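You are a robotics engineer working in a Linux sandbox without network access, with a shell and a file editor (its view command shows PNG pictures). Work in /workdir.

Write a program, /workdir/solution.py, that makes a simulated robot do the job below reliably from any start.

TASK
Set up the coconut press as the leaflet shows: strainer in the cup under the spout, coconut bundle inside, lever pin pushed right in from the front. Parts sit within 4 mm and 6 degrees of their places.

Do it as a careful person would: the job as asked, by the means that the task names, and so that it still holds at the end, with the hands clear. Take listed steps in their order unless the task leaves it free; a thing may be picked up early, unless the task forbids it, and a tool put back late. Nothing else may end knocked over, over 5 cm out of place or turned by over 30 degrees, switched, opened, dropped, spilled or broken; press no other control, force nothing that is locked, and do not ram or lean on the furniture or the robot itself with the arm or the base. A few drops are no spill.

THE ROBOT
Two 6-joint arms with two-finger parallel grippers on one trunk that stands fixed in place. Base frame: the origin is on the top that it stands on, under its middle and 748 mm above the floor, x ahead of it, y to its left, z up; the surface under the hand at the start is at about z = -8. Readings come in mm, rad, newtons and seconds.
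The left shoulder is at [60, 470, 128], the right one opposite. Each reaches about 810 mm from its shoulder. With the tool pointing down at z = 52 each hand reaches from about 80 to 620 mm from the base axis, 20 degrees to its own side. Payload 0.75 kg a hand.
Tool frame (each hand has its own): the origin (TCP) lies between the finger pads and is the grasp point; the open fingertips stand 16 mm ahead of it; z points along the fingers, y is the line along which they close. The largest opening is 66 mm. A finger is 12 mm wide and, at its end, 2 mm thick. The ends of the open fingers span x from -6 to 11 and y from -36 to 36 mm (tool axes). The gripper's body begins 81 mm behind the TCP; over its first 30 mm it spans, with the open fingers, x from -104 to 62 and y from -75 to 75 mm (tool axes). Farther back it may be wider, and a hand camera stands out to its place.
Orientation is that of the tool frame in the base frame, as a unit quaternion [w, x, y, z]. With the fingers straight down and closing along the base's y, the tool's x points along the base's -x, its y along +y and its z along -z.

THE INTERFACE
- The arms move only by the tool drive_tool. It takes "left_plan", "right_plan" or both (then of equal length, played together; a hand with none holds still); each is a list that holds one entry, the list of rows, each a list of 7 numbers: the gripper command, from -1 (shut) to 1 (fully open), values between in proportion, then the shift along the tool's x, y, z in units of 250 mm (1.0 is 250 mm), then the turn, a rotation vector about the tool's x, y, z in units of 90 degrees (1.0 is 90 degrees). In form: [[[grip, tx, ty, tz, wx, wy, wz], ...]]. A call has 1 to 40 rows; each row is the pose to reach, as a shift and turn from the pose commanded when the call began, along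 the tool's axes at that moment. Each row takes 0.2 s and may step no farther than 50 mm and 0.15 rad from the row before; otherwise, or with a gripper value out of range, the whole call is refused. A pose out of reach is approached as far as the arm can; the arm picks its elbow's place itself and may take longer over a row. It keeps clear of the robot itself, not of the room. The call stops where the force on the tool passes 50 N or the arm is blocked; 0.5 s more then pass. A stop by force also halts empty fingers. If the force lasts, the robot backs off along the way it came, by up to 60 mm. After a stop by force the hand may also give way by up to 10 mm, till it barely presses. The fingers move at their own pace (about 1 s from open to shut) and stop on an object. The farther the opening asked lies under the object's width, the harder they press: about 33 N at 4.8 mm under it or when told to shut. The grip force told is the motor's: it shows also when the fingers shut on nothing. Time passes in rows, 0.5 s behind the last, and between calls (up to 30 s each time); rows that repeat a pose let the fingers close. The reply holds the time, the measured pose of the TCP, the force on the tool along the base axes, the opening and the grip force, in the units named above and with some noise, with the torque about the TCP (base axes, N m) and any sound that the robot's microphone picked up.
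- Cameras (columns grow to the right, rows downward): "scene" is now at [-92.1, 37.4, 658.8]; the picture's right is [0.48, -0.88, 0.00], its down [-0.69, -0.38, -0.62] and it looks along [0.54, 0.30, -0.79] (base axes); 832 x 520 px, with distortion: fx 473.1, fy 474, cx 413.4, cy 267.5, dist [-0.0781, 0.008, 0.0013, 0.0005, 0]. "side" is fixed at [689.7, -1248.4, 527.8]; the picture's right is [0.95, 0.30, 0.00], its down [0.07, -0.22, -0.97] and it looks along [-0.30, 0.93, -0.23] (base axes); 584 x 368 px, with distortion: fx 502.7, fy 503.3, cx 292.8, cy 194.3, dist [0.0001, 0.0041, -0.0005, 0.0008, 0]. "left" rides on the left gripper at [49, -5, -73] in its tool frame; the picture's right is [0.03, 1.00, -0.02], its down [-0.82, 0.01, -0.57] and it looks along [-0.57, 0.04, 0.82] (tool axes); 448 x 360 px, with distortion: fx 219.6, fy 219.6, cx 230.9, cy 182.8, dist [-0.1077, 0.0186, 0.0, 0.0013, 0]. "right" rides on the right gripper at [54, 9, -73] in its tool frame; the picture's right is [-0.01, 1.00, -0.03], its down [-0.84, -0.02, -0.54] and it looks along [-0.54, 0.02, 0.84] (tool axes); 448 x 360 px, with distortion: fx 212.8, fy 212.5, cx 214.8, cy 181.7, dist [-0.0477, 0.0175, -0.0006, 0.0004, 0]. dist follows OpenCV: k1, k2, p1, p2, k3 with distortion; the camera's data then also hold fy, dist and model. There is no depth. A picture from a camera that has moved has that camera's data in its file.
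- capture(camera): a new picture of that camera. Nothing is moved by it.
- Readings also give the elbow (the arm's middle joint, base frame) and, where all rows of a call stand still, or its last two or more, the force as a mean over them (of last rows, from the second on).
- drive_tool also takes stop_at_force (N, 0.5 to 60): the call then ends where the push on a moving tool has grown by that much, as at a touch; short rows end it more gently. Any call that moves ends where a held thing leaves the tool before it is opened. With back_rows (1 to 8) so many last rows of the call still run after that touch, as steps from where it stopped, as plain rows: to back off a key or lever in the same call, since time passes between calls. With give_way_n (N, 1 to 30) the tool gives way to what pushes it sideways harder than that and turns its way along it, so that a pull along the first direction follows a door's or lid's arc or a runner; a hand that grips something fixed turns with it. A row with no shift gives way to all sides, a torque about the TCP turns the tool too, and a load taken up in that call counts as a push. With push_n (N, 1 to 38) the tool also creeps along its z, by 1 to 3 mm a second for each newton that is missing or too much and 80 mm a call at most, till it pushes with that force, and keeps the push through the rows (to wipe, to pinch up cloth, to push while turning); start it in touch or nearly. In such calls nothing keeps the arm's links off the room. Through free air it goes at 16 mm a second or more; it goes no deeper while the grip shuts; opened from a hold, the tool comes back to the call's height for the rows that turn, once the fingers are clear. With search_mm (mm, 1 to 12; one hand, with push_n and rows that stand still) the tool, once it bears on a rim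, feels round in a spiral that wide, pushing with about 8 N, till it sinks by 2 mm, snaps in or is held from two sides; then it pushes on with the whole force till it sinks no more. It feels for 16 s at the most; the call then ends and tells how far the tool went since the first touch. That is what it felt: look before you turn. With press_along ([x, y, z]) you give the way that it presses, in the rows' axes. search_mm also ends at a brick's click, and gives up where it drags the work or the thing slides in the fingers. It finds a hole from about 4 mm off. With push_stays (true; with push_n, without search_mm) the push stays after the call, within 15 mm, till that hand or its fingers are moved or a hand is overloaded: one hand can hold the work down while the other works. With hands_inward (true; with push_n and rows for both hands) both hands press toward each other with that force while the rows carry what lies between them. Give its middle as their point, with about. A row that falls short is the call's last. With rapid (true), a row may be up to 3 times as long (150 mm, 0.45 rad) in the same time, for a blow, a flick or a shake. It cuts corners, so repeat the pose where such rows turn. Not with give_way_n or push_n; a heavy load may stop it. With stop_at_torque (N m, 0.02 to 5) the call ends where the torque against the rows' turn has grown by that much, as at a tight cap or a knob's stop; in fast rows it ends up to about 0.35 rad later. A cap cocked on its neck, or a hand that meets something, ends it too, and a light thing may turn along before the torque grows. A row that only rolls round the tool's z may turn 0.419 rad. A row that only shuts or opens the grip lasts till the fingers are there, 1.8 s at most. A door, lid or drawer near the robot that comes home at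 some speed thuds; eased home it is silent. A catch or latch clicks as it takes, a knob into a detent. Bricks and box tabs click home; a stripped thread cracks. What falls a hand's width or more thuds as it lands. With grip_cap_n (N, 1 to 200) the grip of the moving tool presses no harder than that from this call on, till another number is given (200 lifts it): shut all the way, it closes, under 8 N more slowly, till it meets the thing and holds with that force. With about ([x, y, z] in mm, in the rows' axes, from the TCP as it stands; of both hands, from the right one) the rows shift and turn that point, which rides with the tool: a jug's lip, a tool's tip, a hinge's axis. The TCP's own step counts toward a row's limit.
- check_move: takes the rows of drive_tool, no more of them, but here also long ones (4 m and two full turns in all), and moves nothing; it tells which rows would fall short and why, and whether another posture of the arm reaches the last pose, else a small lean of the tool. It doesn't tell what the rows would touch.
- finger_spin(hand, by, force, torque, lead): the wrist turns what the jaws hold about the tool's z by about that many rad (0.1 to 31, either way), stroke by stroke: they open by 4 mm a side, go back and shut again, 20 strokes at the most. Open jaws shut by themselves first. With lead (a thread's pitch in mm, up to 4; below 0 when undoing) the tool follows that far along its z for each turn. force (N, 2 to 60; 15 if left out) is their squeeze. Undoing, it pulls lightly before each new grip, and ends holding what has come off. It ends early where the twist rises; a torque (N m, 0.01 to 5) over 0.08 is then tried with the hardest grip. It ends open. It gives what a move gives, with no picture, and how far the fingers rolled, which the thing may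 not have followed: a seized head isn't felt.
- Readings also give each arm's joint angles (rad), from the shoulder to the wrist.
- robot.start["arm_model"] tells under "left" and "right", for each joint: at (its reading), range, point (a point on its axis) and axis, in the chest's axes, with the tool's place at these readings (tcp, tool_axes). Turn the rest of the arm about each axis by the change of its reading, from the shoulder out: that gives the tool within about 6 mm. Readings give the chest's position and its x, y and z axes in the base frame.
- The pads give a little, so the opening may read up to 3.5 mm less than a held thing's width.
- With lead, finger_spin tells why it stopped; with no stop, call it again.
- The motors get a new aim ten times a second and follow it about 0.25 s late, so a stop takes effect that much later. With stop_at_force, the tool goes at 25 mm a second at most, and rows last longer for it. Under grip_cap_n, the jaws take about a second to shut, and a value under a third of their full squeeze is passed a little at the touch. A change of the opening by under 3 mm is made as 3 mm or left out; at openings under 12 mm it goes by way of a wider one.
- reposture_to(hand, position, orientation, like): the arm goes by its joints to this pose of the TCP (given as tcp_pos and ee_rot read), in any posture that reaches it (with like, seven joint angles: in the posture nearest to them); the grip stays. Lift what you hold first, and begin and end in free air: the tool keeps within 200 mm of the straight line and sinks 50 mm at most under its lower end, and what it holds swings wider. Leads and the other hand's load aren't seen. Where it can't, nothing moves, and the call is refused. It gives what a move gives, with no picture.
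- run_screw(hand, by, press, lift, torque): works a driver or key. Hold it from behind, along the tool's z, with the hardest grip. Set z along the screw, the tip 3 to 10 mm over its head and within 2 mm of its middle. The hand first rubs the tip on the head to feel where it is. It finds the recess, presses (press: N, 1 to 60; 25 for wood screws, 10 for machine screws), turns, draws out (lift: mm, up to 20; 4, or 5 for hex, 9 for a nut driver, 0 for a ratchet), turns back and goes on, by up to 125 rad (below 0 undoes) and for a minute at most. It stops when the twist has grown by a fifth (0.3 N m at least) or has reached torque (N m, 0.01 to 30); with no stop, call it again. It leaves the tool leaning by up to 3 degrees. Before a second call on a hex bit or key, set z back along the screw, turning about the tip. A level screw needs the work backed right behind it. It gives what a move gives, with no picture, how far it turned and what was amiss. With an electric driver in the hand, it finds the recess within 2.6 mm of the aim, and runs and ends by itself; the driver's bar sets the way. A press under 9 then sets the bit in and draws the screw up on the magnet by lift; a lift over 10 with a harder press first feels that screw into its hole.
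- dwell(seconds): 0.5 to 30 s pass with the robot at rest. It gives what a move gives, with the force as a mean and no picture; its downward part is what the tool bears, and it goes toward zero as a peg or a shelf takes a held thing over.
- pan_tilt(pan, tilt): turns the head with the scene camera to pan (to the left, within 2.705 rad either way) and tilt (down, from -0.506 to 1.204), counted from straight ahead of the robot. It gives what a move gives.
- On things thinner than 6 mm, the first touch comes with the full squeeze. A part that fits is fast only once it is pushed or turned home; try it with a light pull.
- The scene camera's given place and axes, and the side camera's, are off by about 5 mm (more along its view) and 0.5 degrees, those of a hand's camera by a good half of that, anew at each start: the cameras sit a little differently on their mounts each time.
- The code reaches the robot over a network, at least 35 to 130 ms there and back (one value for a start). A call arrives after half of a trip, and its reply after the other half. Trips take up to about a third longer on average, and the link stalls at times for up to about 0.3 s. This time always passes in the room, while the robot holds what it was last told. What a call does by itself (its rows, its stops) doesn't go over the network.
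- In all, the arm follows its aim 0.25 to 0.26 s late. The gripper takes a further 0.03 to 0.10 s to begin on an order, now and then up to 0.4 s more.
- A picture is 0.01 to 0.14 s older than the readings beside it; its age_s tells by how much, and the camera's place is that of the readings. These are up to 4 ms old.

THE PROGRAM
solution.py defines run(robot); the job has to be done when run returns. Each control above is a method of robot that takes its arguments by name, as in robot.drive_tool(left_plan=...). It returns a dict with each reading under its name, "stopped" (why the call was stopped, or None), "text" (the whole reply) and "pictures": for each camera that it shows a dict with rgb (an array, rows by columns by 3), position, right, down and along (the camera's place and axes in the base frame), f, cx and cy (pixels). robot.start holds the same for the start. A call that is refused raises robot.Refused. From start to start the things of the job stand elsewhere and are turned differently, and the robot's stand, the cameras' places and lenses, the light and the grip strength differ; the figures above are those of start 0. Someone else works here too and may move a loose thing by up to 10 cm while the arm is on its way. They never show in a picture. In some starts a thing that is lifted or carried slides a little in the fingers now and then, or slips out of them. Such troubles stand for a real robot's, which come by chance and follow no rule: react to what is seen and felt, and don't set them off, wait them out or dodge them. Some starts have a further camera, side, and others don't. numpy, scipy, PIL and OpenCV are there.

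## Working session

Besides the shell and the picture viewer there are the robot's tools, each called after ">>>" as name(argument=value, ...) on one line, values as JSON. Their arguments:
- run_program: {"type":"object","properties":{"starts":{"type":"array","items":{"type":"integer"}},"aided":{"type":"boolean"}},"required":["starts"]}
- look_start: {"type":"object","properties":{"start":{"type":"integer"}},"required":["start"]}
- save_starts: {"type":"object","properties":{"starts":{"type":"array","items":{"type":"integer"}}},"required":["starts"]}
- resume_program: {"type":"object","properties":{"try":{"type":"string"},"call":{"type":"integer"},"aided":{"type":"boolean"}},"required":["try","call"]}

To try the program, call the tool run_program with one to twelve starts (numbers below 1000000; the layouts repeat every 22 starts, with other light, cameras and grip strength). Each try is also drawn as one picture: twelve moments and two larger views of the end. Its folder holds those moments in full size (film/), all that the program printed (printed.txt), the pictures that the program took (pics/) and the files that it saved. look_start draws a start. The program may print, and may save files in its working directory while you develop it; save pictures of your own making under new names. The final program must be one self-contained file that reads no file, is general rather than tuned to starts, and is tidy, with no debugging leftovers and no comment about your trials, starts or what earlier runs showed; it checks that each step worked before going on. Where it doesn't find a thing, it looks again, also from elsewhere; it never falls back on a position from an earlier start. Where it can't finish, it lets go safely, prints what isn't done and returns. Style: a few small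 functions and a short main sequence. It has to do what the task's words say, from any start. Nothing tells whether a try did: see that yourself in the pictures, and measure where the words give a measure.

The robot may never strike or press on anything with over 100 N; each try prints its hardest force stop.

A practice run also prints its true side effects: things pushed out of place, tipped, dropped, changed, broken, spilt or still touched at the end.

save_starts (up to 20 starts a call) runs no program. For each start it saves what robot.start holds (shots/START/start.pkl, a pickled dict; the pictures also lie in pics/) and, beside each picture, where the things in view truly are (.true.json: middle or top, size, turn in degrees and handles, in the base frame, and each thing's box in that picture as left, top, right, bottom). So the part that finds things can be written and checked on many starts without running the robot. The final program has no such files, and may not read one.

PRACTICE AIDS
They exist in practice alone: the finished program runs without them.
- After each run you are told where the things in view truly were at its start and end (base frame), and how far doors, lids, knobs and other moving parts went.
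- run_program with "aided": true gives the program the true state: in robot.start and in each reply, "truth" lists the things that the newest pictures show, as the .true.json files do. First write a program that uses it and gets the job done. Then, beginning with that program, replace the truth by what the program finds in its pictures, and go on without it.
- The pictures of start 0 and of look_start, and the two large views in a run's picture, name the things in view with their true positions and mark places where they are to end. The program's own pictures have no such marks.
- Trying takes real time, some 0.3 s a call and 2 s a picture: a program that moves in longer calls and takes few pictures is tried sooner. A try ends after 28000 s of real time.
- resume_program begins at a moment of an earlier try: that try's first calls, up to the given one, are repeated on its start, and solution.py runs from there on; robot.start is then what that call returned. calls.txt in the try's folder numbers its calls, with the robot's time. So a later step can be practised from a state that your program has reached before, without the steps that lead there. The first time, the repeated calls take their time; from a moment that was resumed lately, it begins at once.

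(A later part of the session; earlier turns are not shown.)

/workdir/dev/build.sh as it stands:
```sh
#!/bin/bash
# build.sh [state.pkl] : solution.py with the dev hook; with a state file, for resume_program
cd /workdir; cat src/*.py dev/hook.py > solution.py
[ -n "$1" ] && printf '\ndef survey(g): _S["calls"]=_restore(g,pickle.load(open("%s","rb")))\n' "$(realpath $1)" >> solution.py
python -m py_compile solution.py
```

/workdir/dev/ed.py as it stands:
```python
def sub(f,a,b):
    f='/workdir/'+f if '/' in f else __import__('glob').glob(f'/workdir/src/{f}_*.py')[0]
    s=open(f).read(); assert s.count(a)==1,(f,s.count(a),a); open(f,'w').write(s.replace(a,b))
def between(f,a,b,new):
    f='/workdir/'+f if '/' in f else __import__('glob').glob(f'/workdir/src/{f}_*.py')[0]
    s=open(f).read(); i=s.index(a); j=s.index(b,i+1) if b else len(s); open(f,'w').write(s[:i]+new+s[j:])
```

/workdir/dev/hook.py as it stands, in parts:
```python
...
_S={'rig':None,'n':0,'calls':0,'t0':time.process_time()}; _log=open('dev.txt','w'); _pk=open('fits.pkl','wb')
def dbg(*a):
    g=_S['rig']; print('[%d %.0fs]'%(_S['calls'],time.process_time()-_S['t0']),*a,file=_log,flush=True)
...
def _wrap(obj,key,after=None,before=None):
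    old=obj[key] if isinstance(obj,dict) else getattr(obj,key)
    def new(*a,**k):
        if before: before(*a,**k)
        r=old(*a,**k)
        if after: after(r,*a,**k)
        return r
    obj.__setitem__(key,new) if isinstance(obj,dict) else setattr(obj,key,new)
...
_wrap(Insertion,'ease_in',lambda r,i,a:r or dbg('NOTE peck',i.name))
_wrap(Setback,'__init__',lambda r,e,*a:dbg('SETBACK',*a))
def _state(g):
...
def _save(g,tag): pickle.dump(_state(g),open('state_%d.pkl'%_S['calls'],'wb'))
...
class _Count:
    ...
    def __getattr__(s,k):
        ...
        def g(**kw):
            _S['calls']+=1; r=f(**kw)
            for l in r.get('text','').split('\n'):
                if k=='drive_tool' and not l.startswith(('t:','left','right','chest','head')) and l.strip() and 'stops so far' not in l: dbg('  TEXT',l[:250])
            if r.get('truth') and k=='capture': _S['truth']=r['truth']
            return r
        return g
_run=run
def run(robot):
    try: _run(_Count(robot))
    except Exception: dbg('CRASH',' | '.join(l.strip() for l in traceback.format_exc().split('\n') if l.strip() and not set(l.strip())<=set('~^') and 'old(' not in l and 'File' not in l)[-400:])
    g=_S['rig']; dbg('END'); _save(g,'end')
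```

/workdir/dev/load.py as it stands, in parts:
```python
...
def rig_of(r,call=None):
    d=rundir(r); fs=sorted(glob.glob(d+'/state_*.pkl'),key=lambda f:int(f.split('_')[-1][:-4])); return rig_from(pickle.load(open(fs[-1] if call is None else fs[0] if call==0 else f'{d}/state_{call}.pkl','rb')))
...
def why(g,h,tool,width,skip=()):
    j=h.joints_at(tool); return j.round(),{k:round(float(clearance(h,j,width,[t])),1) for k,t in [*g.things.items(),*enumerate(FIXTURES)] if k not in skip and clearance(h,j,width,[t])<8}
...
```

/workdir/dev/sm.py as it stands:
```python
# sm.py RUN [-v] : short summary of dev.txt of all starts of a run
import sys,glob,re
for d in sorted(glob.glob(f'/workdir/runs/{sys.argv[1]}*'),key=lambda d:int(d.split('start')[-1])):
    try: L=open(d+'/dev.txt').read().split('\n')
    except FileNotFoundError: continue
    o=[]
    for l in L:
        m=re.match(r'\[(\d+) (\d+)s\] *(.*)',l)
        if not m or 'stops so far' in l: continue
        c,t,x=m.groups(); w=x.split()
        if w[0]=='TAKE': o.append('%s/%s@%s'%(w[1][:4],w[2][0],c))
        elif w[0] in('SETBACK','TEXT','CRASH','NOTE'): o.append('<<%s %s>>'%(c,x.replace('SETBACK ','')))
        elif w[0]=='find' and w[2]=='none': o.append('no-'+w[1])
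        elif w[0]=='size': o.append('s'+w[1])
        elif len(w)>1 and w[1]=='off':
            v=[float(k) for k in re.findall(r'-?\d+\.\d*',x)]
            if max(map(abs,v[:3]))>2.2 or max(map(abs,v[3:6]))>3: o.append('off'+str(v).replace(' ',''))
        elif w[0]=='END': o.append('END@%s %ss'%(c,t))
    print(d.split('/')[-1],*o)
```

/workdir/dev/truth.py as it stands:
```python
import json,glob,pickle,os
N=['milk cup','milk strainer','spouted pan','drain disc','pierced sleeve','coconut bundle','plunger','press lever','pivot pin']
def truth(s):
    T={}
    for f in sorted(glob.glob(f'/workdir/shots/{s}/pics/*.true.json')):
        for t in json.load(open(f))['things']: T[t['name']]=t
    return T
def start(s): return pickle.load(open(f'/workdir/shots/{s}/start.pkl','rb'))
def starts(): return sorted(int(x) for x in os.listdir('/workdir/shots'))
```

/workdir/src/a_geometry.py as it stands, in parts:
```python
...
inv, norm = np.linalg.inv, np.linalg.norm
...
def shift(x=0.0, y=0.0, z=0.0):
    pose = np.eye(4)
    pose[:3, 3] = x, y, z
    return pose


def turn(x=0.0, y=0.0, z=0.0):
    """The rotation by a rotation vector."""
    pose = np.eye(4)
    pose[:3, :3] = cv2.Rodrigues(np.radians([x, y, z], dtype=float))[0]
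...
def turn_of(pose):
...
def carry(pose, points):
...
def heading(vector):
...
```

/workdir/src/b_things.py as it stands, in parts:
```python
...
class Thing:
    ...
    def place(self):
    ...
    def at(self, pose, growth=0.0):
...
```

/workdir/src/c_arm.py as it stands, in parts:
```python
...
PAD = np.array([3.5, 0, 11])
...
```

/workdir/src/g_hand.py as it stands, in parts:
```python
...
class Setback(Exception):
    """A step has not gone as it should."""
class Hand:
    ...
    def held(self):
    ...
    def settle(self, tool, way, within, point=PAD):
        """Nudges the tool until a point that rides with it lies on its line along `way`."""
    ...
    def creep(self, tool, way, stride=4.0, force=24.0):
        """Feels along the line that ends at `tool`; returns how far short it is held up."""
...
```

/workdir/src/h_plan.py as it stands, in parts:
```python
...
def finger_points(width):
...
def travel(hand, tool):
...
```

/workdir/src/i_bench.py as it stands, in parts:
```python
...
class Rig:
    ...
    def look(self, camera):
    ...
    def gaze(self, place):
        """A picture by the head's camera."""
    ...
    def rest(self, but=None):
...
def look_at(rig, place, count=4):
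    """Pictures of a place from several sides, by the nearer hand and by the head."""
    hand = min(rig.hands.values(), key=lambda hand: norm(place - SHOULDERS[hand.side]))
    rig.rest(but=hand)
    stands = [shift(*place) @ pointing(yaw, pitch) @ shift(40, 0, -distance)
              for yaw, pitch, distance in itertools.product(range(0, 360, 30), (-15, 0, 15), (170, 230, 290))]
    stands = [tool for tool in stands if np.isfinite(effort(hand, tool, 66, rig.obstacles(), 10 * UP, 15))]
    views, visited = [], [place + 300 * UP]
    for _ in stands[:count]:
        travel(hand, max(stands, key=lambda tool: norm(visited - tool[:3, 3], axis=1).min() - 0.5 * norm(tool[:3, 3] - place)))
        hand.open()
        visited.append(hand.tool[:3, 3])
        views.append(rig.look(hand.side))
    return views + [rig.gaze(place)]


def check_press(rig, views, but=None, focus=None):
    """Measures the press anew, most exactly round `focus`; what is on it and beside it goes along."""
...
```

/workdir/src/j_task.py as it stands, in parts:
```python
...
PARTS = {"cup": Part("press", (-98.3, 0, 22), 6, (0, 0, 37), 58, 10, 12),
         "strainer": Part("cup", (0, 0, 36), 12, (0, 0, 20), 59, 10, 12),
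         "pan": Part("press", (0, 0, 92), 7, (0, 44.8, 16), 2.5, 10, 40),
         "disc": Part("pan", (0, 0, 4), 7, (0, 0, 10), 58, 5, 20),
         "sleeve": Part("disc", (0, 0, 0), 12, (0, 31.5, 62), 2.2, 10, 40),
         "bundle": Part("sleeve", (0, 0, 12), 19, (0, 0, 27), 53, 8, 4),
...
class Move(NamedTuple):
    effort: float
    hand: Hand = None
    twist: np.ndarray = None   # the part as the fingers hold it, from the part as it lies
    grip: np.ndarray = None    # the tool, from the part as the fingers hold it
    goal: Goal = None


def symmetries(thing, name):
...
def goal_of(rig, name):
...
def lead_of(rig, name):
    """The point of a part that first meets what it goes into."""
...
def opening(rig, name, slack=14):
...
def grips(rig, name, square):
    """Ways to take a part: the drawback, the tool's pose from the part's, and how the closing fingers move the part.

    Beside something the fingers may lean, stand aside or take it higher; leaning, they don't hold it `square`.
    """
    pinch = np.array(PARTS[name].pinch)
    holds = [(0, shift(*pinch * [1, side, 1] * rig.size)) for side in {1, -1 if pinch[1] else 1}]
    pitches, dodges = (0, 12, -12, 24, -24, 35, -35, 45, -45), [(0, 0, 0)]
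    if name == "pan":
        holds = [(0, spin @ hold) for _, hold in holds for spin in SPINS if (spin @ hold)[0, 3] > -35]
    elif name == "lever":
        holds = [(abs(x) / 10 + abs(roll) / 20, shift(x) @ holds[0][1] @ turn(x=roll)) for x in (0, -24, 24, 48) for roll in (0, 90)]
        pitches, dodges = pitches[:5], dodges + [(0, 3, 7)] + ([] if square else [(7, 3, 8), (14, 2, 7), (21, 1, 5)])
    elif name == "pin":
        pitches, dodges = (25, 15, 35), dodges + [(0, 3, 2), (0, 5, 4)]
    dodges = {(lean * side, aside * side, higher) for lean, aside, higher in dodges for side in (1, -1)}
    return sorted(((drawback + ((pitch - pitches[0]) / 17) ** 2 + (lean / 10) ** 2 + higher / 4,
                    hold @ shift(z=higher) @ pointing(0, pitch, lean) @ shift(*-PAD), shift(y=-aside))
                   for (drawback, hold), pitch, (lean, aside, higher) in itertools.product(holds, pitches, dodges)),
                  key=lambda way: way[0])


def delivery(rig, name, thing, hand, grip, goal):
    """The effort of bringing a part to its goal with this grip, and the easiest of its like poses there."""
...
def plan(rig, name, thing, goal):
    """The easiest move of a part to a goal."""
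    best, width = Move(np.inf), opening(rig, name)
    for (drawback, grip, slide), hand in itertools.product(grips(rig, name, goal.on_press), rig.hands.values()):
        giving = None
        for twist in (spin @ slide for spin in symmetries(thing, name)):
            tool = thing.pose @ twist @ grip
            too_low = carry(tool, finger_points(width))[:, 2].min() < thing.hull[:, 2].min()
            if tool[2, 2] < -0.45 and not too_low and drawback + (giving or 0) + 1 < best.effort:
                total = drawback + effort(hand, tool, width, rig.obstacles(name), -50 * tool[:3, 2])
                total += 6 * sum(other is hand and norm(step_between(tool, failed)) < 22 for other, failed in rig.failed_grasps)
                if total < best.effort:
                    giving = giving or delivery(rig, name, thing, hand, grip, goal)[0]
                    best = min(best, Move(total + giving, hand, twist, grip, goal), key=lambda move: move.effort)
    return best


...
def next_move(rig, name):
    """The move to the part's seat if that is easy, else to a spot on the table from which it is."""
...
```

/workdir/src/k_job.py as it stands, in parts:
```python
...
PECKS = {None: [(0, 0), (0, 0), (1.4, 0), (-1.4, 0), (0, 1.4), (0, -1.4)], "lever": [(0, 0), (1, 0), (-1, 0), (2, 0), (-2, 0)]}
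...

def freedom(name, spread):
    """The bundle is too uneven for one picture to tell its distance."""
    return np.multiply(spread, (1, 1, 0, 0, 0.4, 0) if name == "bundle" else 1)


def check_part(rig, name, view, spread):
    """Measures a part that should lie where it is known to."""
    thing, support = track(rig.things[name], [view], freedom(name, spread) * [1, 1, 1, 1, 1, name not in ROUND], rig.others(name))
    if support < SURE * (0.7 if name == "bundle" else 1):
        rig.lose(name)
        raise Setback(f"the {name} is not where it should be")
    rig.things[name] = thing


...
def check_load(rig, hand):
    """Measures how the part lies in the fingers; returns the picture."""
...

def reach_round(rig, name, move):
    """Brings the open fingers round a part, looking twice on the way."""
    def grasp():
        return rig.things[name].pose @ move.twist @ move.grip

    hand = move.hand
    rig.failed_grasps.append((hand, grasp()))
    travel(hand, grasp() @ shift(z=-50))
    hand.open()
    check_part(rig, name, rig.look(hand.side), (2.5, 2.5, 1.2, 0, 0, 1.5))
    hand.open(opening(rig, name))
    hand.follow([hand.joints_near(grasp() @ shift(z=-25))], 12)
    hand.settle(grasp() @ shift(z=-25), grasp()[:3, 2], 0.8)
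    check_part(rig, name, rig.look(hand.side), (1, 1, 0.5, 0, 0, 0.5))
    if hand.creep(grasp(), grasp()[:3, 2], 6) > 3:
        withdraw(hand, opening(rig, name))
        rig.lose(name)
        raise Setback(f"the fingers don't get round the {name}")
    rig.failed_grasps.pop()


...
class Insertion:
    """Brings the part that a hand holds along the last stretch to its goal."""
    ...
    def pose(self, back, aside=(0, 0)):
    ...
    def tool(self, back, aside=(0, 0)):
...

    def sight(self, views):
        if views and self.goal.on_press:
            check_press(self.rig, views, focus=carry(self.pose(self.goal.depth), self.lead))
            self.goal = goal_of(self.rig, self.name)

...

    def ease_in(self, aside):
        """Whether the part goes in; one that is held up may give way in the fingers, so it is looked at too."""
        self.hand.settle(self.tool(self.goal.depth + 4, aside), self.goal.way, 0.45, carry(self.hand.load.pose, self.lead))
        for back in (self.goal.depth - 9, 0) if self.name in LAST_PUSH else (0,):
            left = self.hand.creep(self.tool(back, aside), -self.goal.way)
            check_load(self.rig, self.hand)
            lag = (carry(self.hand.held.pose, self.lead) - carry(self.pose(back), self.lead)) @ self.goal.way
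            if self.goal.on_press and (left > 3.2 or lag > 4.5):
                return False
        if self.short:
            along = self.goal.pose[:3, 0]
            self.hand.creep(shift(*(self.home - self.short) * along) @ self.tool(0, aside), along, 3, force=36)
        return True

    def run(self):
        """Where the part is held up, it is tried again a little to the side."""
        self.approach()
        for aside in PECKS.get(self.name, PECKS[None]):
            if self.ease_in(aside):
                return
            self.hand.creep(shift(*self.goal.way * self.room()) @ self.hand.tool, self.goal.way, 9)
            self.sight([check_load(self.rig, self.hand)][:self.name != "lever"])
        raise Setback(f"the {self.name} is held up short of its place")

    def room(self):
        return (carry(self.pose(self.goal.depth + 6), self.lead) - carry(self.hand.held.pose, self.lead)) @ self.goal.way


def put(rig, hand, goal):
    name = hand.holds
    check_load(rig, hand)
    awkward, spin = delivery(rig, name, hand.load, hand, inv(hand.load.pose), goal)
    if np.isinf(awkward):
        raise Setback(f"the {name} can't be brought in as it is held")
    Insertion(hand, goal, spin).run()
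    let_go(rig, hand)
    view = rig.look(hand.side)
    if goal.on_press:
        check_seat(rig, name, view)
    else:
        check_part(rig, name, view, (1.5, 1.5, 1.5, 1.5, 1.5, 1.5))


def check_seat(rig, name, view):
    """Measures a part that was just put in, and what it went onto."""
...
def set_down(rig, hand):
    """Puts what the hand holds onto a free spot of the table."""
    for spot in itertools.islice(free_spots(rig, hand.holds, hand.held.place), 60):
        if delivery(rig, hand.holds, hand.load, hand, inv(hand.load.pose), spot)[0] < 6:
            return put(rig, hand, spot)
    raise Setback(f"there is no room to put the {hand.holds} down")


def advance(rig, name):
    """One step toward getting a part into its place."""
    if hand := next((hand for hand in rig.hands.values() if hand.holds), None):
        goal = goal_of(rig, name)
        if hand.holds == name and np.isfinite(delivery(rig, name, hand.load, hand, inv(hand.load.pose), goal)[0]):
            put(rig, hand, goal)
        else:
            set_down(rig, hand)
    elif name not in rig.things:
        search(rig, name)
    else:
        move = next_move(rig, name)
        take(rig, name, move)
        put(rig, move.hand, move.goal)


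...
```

View /tmp/a.png

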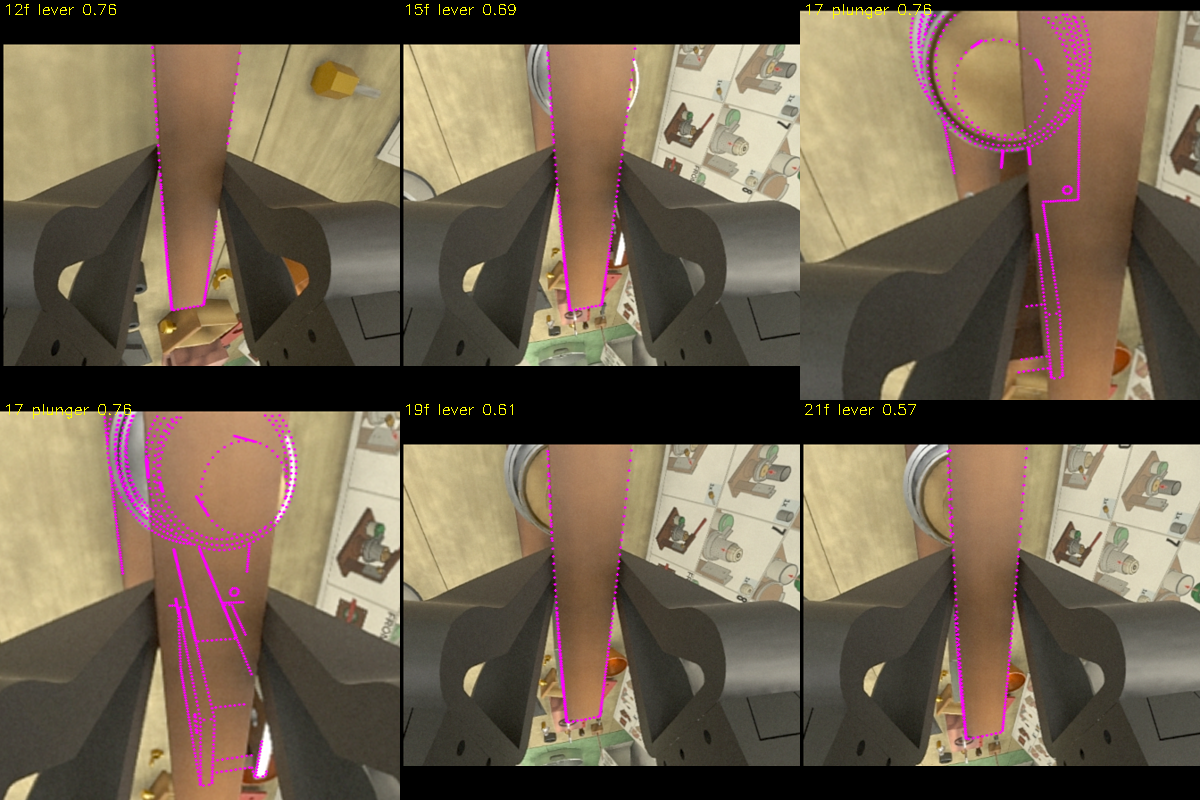

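```bash
cd /workdir/dev
python - <<'E'
from ed import *
between('k','def freedom(','def check_part','''def freedom(name, spread):
    """One picture doesn't tell how far off the uneven bundle is, nor how the lever is rolled."""
    return np.multiply(spread, {"bundle": (1, 1, 0, 0, 0.4, 0), "lever": (1.5, 1, 1, 0, 1, 1)}.get(name, 1))


''')
between('k','    def sight(self, views):','    def ease_in','''    def sight(self):
        """Measures the part and, unless it hides it, its place."""
        view = check_load(self.rig, self.hand)
        if self.goal.on_press and self.name != "lever":
            check_mouth(self.rig, self.name, view)
            self.goal = goal_of(self.rig, self.name)

    def lag(self, back):
        return (carry(self.hand.held.pose, self.lead) - carry(self.pose(back), self.lead)) @ self.goal.way

''')
between('k','    def ease_in','def put(','''    def ease_in(self, aside):
        """Whether the part goes in; one that is held up may give way in the fingers, so it is looked at too."""
        self.sight()
        self.hand.settle(self.tool(self.goal.depth + 4, aside), self.goal.way, 0.45, carry(self.hand.load.pose, self.lead))
        for back in (self.goal.depth - 9, 0) if self.short else (0,):
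            left = self.hand.creep(self.tool(back, aside), -self.goal.way)
            check_load(self.rig, self.hand)
            if self.goal.on_press and (left > 3.2 or self.lag(back) > 4.5):
                return False
        if self.short:
            along = self.goal.pose[:3, 0]
            self.hand.creep(shift(*(self.home - self.short) * along) @ self.tool(0, aside), along, 3, force=36)
        return True

    def run(self):
        """Where the part is held up, it is tried again a little to the side."""
        travel(self.hand, self.tool(self.goal.depth + 25))
        self.sight()
        self.hand.settle(self.tool(self.goal.depth + 12), self.goal.way, 1.3)
        for aside in PECKS.get(self.name, PECKS[None]):
            if self.ease_in(aside):
                return
            self.hand.creep(shift(*-self.goal.way * self.lag(self.goal.depth + 8)) @ self.hand.tool, self.goal.way, 9)
        raise Setback(f"the {self.name} is held up short of its place")


''')
sub('k','''def reach_round(''','''def check_mouth(rig, name, view):
    goal = goal_of(rig, name)
    check_press(rig, [view], focus=carry(goal.pose, lead_of(rig, name)) + goal.depth * goal.way)


def reach_round(''')
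sub('k','''    rig.rest(but=hand)
    reach_round''','''    rig.rest(but=hand)
    if name == "lever" and move.goal.on_press:  # it will hide the cheeks, so these are sighted first
        travel(hand, shift(z=move.goal.depth + 12) @ move.goal.pose @ move.spin @ move.grip)
        check_mouth(rig, name, rig.look(hand.side))
    reach_round''')
sub('k','''        check_part(rig, name, view, (1.5, 1.5, 1.5, 1.5, 1.5, 1.5))


def check_seat''','''        rig.things[name] = rig.things[name].at(goal.pose)
        check_part(rig, name, view, (2.5, 2.5, 0, 0, 0, 1.5))


def check_seat''')
sub('k','''        put(rig, move.hand, move.goal)''','''        put(rig, move.hand, goal_of(rig, name) if move.goal.on_press else move.goal)''')
between('k','def put(','    Insertion(','''def fits_in_hand(rig, hand, goal):
    """The effort of bringing what the hand holds to a goal, and the easiest of its like poses there."""
    if goal.on_press and hand.holds == "lever" and hand.width > np.ptp(hand.load.hull[:8, 1]) + 0.5:
        return np.inf, None
    return delivery(rig, hand.holds, hand.load, hand, inv(hand.load.pose), goal)


def put(rig, hand, goal):
    name = hand.holds
    check_load(rig, hand)
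    awkward, spin = fits_in_hand(rig, hand, goal)
    if np.isinf(awkward):
        raise Setback(f"the {name} can't be brought in as it is held")
''')
sub('k','delivery(rig, hand.holds, hand.load, hand, inv(hand.load.pose), spot)[0] < 6','fits_in_hand(rig, hand, spot)[0] < 6')
sub('k','np.isfinite(delivery(rig, name, hand.load, hand, inv(hand.load.pose), goal)[0])','np.isfinite(fits_in_hand(rig, hand, goal)[0])')
sub('k','hand.width > np.ptp(hand.load.hull[:8, 1]) + 0.5','hand.width > abs(hand.load.frame[1, 1:3]).round(1) @ (22, 28) + 0.7')
sub('k','abs(hand.load.frame[1, 1:3]).round(1) @ (22, 28) + 0.7','abs(hand.load.pose[1, 1:3]).round() @ (22, 28) * rig.size + 0.7')
sub('j','''    goal: Goal = None
''','''    goal: Goal = None
    spin: np.ndarray = None    # the part at its goal, from the goal
''')
sub('j','''        giving = None
''','''        giving, given = 0, None
''')
sub('j','drawback + (giving or 0) + 1 < best','drawback + giving + 1 < best')
sub('j','''                    giving = giving or delivery(rig, name, thing, hand, grip, goal)[0]
                    best = min(best, Move(total + giving, hand, twist, grip, goal), key=lambda move: move.effort)''','''                    giving, given = (giving, given) if giving else delivery(rig, name, thing, hand, grip, goal)
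                    best = min(best, Move(total + giving, hand, twist, grip, goal, given), key=lambda move: move.effort)''')
sub('j','''        pitches, dodges = (25, 15, 35), dodges + [(0, 3, 2), (0, 5, 4)]
''','''        holds += [] if square else [(0.5, holds[0][1] @ turn(z=180))]
        pitches, dodges = (25, 15, 35) if square else pitches, dodges + [(0, 3, 2), (0, 5, 4)]
''')
E
cat > t1.py <<'E'
from load import *
r,c,name=sys.argv[1:4]
g=rig_of(r,int(c))
if len(sys.argv)>4: g.things[name]=g.last_seen.get(name) or g.things[name]
t0=time.time(); m=next_move(g,name); t=g.things[name].pose@m.twist@m.grip
P=carry(t,finger_points(opening(g,name)))
print(r,name,m.hand.side,'%.1f %.0fs'%(m.effort,time.time()-t0),m.goal.on_press or m.goal.pose[:2,3],'low %.1f'%(P[:,2].min()-g.table),why(g,m.hand,t,opening(g,name),[name]),carry(m.grip,PAD),turn_of(m.twist),t[:3,2])
E
python t1.py 021_start3 743 pin last;  cd ..; dev/build.sh runs/018_start3/state_307.pkl
```

```text
021_start3 pin right 9.5 1s [200.   0.] low 1.5 (array([52., 29., 95., 29., 34., 36.]), {}) [-2.09  0.    4.  ] [30.  0.  0.] [ 0.05  0.5  -0.87]
```

>>> resume_program(try="018_start3", call=307)

```text
start 3: the program ran to its end; ended at 752 s after 199 calls; force stops 0; side effects: none; picture: runs/022_start3/film.png
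truly, at the start (base frame, mm): milk cup middle [122.0, 306.0, 24.0], turned -101.0 degrees; milk strainer middle [263.0, 414.0, 11.0], turned -76.0 degrees; spouted pan middle [360.0, 432.0, 10.0], turned -91.0 degrees; drain disc middle [367.0, 559.0, 5.0], turned -30.0 degrees; pierced sleeve middle [496.0, 414.0, 38.0], turned -147.0 degrees; coconut bundle middle [306.0, -78.0, 20.0], turned -101.0 degrees; plunger middle [83.0, 82.0, 28.0], turned -122.0 degrees; press lever middle [255.0, 187.0, 14.0], turned -97.0 degrees; pivot pin middle [373.0, -21.0, 9.0], turned -95.0 degrees; clamp plate middle [364.0, -486.0, 14.0], turned -115.0 degrees; plate rest middle [364.0, -486.0, 5.0], turned -115.0 degrees; powder drawer middle [252.0, -344.0, 22.0], turned -124.0 degrees; picture leaflet middle [546.0, -540.0, 137.0], turned -96.0 degrees; copper hopper middle [402.0, -266.0, 26.0], turned -91.0 degrees; wing nut middle [291.0, -246.0, 9.0], turned -145.0 degrees; spacer middle [169.0, -272.0, 13.0], turned -41.0 degrees
truly, at the end (base frame, mm): milk cup middle [347.0, 269.0, 47.0], turned -77.0 degrees; milk strainer middle [348.0, 268.0, 72.0], turned -128.0 degrees; spouted pan middle [339.0, 189.0, 107.0], turned -96.0 degrees; pierced sleeve middle [337.0, 167.0, 139.0], turned -154.0 degrees; plunger middle [338.0, 168.0, 183.0], turned -172.0 degrees; press lever middle [337.0, 190.0, 227.0], turned -95.0 degrees; pivot pin middle [318.0, 63.0, 227.0], turned -98.0 degrees; clamp plate middle [364.0, -486.0, 14.0], turned -115.0 degrees; plate rest middle [364.0, -486.0, 5.0], turned -115.0 degrees; woven tray middle [252.0, 779.0, 11.0], turned -96.0 degrees; powder drawer middle [252.0, -344.0, 22.0], turned -124.0 degrees; picture leaflet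 middle [546.0, -540.0, 137.0], turned -96.0 degrees; drip plate middle [454.0, 701.0, 7.0], turned -129.0 degrees; spacer middle [169.0, -272.0, 13.0], turned -41.0 degrees; copper hopper middle [402.0, -266.0, 26.0], turned -91.0 degrees; wing nut middle [291.0, -246.0, 9.0], turned -145.0 degrees
```

```bash
cd /workdir && cat runs/022*/dev.txt | cut -c1-130 | grep -v "settle [0-7]" | head -90
```

```text
[307 2s] TAKE lever left effort 24.6 [220.  60.] tilt 21 [-74.  16. 113.  27.  46.   6.]
[310 2s]   fit#1 lever 0.72 [-1.1  0.1 -0.1 -0.  -0.   0.1]
[316 2s]   fit#2 lever 0.65 [ 1.4  0.4  0.4 -0.  -0.   0. ]
[321 2s]   creep -1.1 -10,3,-13 -12,12,11 5,9,-9 -8,-4,5 -9,1,-15 F [-2.  6.  1.]
[322 2s]   shut 27.7 20.9
[324 2s]   fit#3 lever 0.46 [-0.1 -1.5 -0.1 -0.   0.3 -0.3]
[326 4s]   fit#4 lever 0.52 [ 0.9 -0.1 -0.5 -0.  -0.6  0.2]
[329 4s]   fit#5 lever 0.50 [-0.1 -0.1 -0.2 -0.  -0.4  0.1]
[337 4s]   settle 8 [-0.   0.3  1.1]
[343 4s]   creep 4.1 1,-5,29 7,3,19 12,3,38 3,-5,32 14,-18,38 14,-17,41 F [-1.  1. 12.]
[344 4s]   fit#6 lever 0.47 [ 1.  -0.4 -0.9  0.   1.1 -0.7]
[349 4s]   creep -0.3 23,-5,9 3,-8,22 -11,6,-46 8,12,6 F [-3. 17. -1.]
[352 4s]   fit#7 lever 0.65 [ 2.4  4.2 -0.  -0.  -0.  -1. ]
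[352 5s] TAKE lever left effort 2.3 seat tilt 0 [-73.  44.  61.  -0.  75.  18.]
[354 5s]   fit#8 whole 0.54 [-0.5  0.7  0.1  0.  -0.   0.2]
[354 5s]   fit#9 whole 0.69 [ 0.2 -0.3 -0.2  0.   0.  -0. ]
[358 7s]   fit#10 lever 0.65 [-1.  -3.2  1.   0.  -0.  -0.1]
[363 7s]   fit#11 lever 0.71 [-0.8  0.7  0.   0.  -0.   0. ]
[367 7s]   creep -0.4 11,-23,12 6,-6,15 3,4,-36 3,6,-26 F [ 2. -3.  3.]
[368 7s]   shut 22.6 21.1
[370 7s]   fit#12 lever 0.77 [-0.5  0.3 -1.1 -0.  -0.5  0.1]
[373 11s]   fit#13 lever 0.67 [-0.  -0.   0.2 -0.  -0.1 -0. ]
[375 11s]   fit#14 lever 0.59 [ 0.1  0.   0.1 -0.   0.1  0.1]
[381 11s]   creep 0.2 -1,-3,7 -2,-2,-13 -7,4,-4 F [ 7. -8.  3.]
[382 11s]   fit#15 lever 0.64 [ 0.   0.  -0.2  0.   0.   0. ]
[388 11s]   creep -0.5 2,0,13 1,1,25 1,-5,34 -4,1,-4 -1,-9,-20 1,-10,-30 F [ 8. -9.  3.]
[389 11s]   fit#16 lever 0.70 [-0.  -0.   0.2 -0.   0.1 -0.1]
[390 11s]   creep 0.1 -6,-3,-7 F [-6.  6. -5.]
[394 11s]   creep -0.6 -3,4,-24 1,0,18 -1,4,6 F [-5.  7. -6.]
[397 12s]   fit#17 whole 0.52 [ 1.1 -0.7 -0.2 -0.  -0.   0.1]
[397 12s]   fit#18 lever 0.65 [-0.8  1.  -0.3  0.  -0.8 -0.3]
[397 12s] lever off [-0.4  0.1 -1.   0.  -0.8 -0.1]
[397 12s] TAKE pin right effort 9.3 [200.   0.] tilt 30 [52. 29. 95. 30. 34. 35.]
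[403 13s]   fit#19 pin 0.50 [ 0.5  0.2 -1.  -0.   0.  -2.6]
[410 13s]   fit#20 pin 0.46 [-0.6 -0.1 -0.6 -0.  -0.   0. ]
[415 13s]   creep -0.9 -3,12,15 1,13,13 -1,0,3 1,-1,-0 -4,5,-8 F [-5. -7.  1.]
[416 13s]   shut 21.0 21.2
[418 13s]   fit#21 pin 0.48 [  2.2   1.1   0.3 -31.3   2.7  -8.5]
[421 15s]   fit#22 pin 0.55 [-0.3 -0.  -0.9 -0.   4.3  7.2]
[423 16s]   fit#23 pin 0.49 [-0.1  0.1  0.2 -0.5  0.1  0. ]
[431 16s]   settle 8 [-0.4  0.2 -1.4]
[436 16s]   creep 1.1 4,-0,15 3,-2,11 3,-2,11 3,-2,11 3,-2,11 F [-1. -6.  5.]
[437 16s]   fit#24 pin 0.48 [ 0.   0.  -0.1 -0.3  0.5  0.2]
[444 16s]   creep -1.6 -2,2,4 7,4,9 2,-6,-16 2,-6,-16 2,-6,-16 -2,9,17 F [ 0.  0. -4.]
[447 16s]   fit#25 pin 0.55 [-1.2  2.2 -0.  -0.  -0.   0.3]
[447 16s] TAKE pin right effort 3.1 seat tilt 25 [ 71.  23. 105.  17.  30. -32.]
[450 16s]   fit#26 pin 0.57 [ 1.1 -0.1  0.6 -0.  -0.   0.3]
[453 16s]   fit#27 pin 0.58 [-0.5 -0.2 -0.  -0.   0.   0.2]
[458 16s]   creep 0.4 5,-7,-5 2,-4,-9 -3,-1,7 -3,11,4 1,16,12 F [0. 0. 2.]
[459 16s]   shut 22.2 21.1
[461 16s]   fit#28 pin 0.63 [-1.4 -0.2 -0.7  0.6 -0.4  0.2]
[464 19s]   fit#29 pin 0.52 [-0.3  0.1  0.1  0.3  0.4  0.2]
[464 19s]   fit#30 whole 0.47 [ 0.5  0.4 -1.9 -0.   0.  -0.6]
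[464 19s]   fit#31 whole 0.56 [-0.4  0.4  0.1 -0.  -0.   0. ]
[467 19s]   fit#32 pin 0.53 [ 0.1  0.   0.   0.  -0.3  0.1]
[467 20s]   fit#33 whole 0.48 [ 0.2  0.8  0.6 -0.  -0.  -0.2]
[467 20s]   fit#34 whole 0.56 [ 0.3  0.1 -0.  -0.   0.   0. ]
[475 20s]   settle 8 [ 0.   0.3 -1.7]
[479 20s]   creep -0.1 12,-5,-18 -41,-4,-23 2,-9,4 -0,-8,13 F [ -2. -10.  -3.]
[480 20s]   fit#35 pin 0.56 [ 0.1  0.  -0.2 -0.1  0.9  0.3]
[491 20s]   creep -1.9 -7,10,19 -27,14,-4 15,-5,4 6,-6,-1 14,-8,0 6,-3,-2 11,-7,1 4,4,0 -32,8,-3 -28,3,6 18,-3,-5 F [-2. -4. -0.]
[492 20s]   fit#36 pin 0.66 [-0.1 -0.1  0.1  0.1  0.3 -0.6]
[496 20s]   creep 3.2 -28,5,-2 -23,6,-2 -32,8,-3 -29,3,1 F [ -8. -16.  -3.]
[501 20s]   creep 0.4 35,1,-38 8,0,-19 -1,3,2 -2,-2,-7 F [ 2.  5. -2.]
[504 21s]   fit#37 whole 0.42 [ 0.9 -1.7 -0.1  0.  -0.   0.4]
[504 21s]   fit#38 pin 0.69 [-0.2  0.7 -0.5 -0.4 -3.3  0.4]
[504 21s] pin off [-0.   0.8  0.  -0.4 -2.7 -1.2]
[506 21s] END
```

```bash
cd /workdir/dev && cat truth.py && python - <<'E'
from ed import *
sub('dev/hook.py',"if r.get('truth') and k=='capture': _S['truth']=r['truth']","""if r.get('truth') and k=='capture':
                for t in r['truth']: _S.setdefault('truth',{})[t['name']]=t""")
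sub('dev/hook.py',"_run=run\n",'''_N=dict(zip(PARTS,['milk cup','milk strainer','spouted pan','drain disc','pierced sleeve','coconut bundle','plunger','press lever','pivot pin']))
def _verdict(g):
    T=_S['truth']; s=max(T['press lever']['size'])/286; P=g.things['press']
    nom=dict(cup=(-98.3,0,46),strainer=(-98.3,0,70),pan=(-21,0,103),disc=(0,0,102),sleeve=(0,0,133.5),bundle=(0,0,128),plunger=(0,0,175.2),lever=(-22.2,0,218),pin=(100.3,-8,218))
    off={k:carry(inv(P.pose),T[_N[k]]['centre'])-np.multiply(v,s) for k,v in nom.items() if _N[k] in T}
    ok=[k for k in off if norm(off[k])<9]; ref=np.mean([off[k] for k in ('cup','pan','pin','sleeve') if k in ok] or [[0,0,0]],0)
    yaw={k:(T[_N[k]]['yaw']-heading(P.pose[:,0])+180)%360-180 for k in ('pan','lever','pin') if k in off}
    dbg('TRUE',*['%s(%.1f,%.1f,%.1f%s%s)'%(k[:4],*(v-ref),' y%.0f'%yaw[k] if k in yaw else '',' t%.0f'%T[_N[k]]['tilt'] if T[_N[k]].get('tilt') and k!='pin' else '') for k,v in off.items()])
    bad=[k for k in nom if k not in off or norm(off[k]-ref)>4 or abs(yaw.get(k,0))>6 or (k!='pin' and T[_N[k]].get('tilt',0)>6)]
    dbg('NOTE','BAD '+' '.join(bad) if bad else 'OK','worst %.1f %s'%max((norm(v-ref),k) for k,v in off.items()))
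_run=run
''')
sub('dev/hook.py',"_save(g,'end')","""_save(g,'end')
    if 'truth' in _S and 'press' in g.things: g.gaze(g.things['press'].place); _verdict(g)""")
sub('dev/hook.py',"_wrap(Setback,","""_wrap(globals(),'let_go',None,lambda g,h:h.holds=='bundle' and dbg('bundle tool x',(inv(g.things['press'].pose)@h.tool)[:3,0]))
_wrap(globals(),'search',lambda r,g,n:'truth' in _S and dbg('truth',{k:v for k,v in _S['truth'].get(_N[n],{}).items() if k in('centre','yaw','tilt')}))
_wrap(Setback,""")
sub('dev/sm.py',"x.replace('SETBACK ','')","x.replace('SETBACK ','').replace('; the commanded pose is now the measured one','').replace('(the readings are from after the stop)','').replace('the ','')")
sub('dev/sm.py',"('SETBACK','TEXT','CRASH','NOTE')","('SETBACK','CRASH','NOTE') or w[0]=='TEXT' and 'stopped in' not in x")
E
cd ..; dev/build.sh
```

```text
import json,glob,pickle,os
N=['milk cup','milk strainer','spouted pan','drain disc','pierced sleeve','coconut bundle','plunger','press lever','pivot pin']
def truth(s):
    T={}
    for f in sorted(glob.glob(f'/workdir/shots/{s}/pics/*.true.json')):
        for t in json.load(open(f))['things']: T[t['name']]=t
    return T
def start(s): return pickle.load(open(f'/workdir/shots/{s}/start.pkl','rb'))
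def starts(): return sorted(int(x) for x in os.listdir('/workdir/shots'))
```

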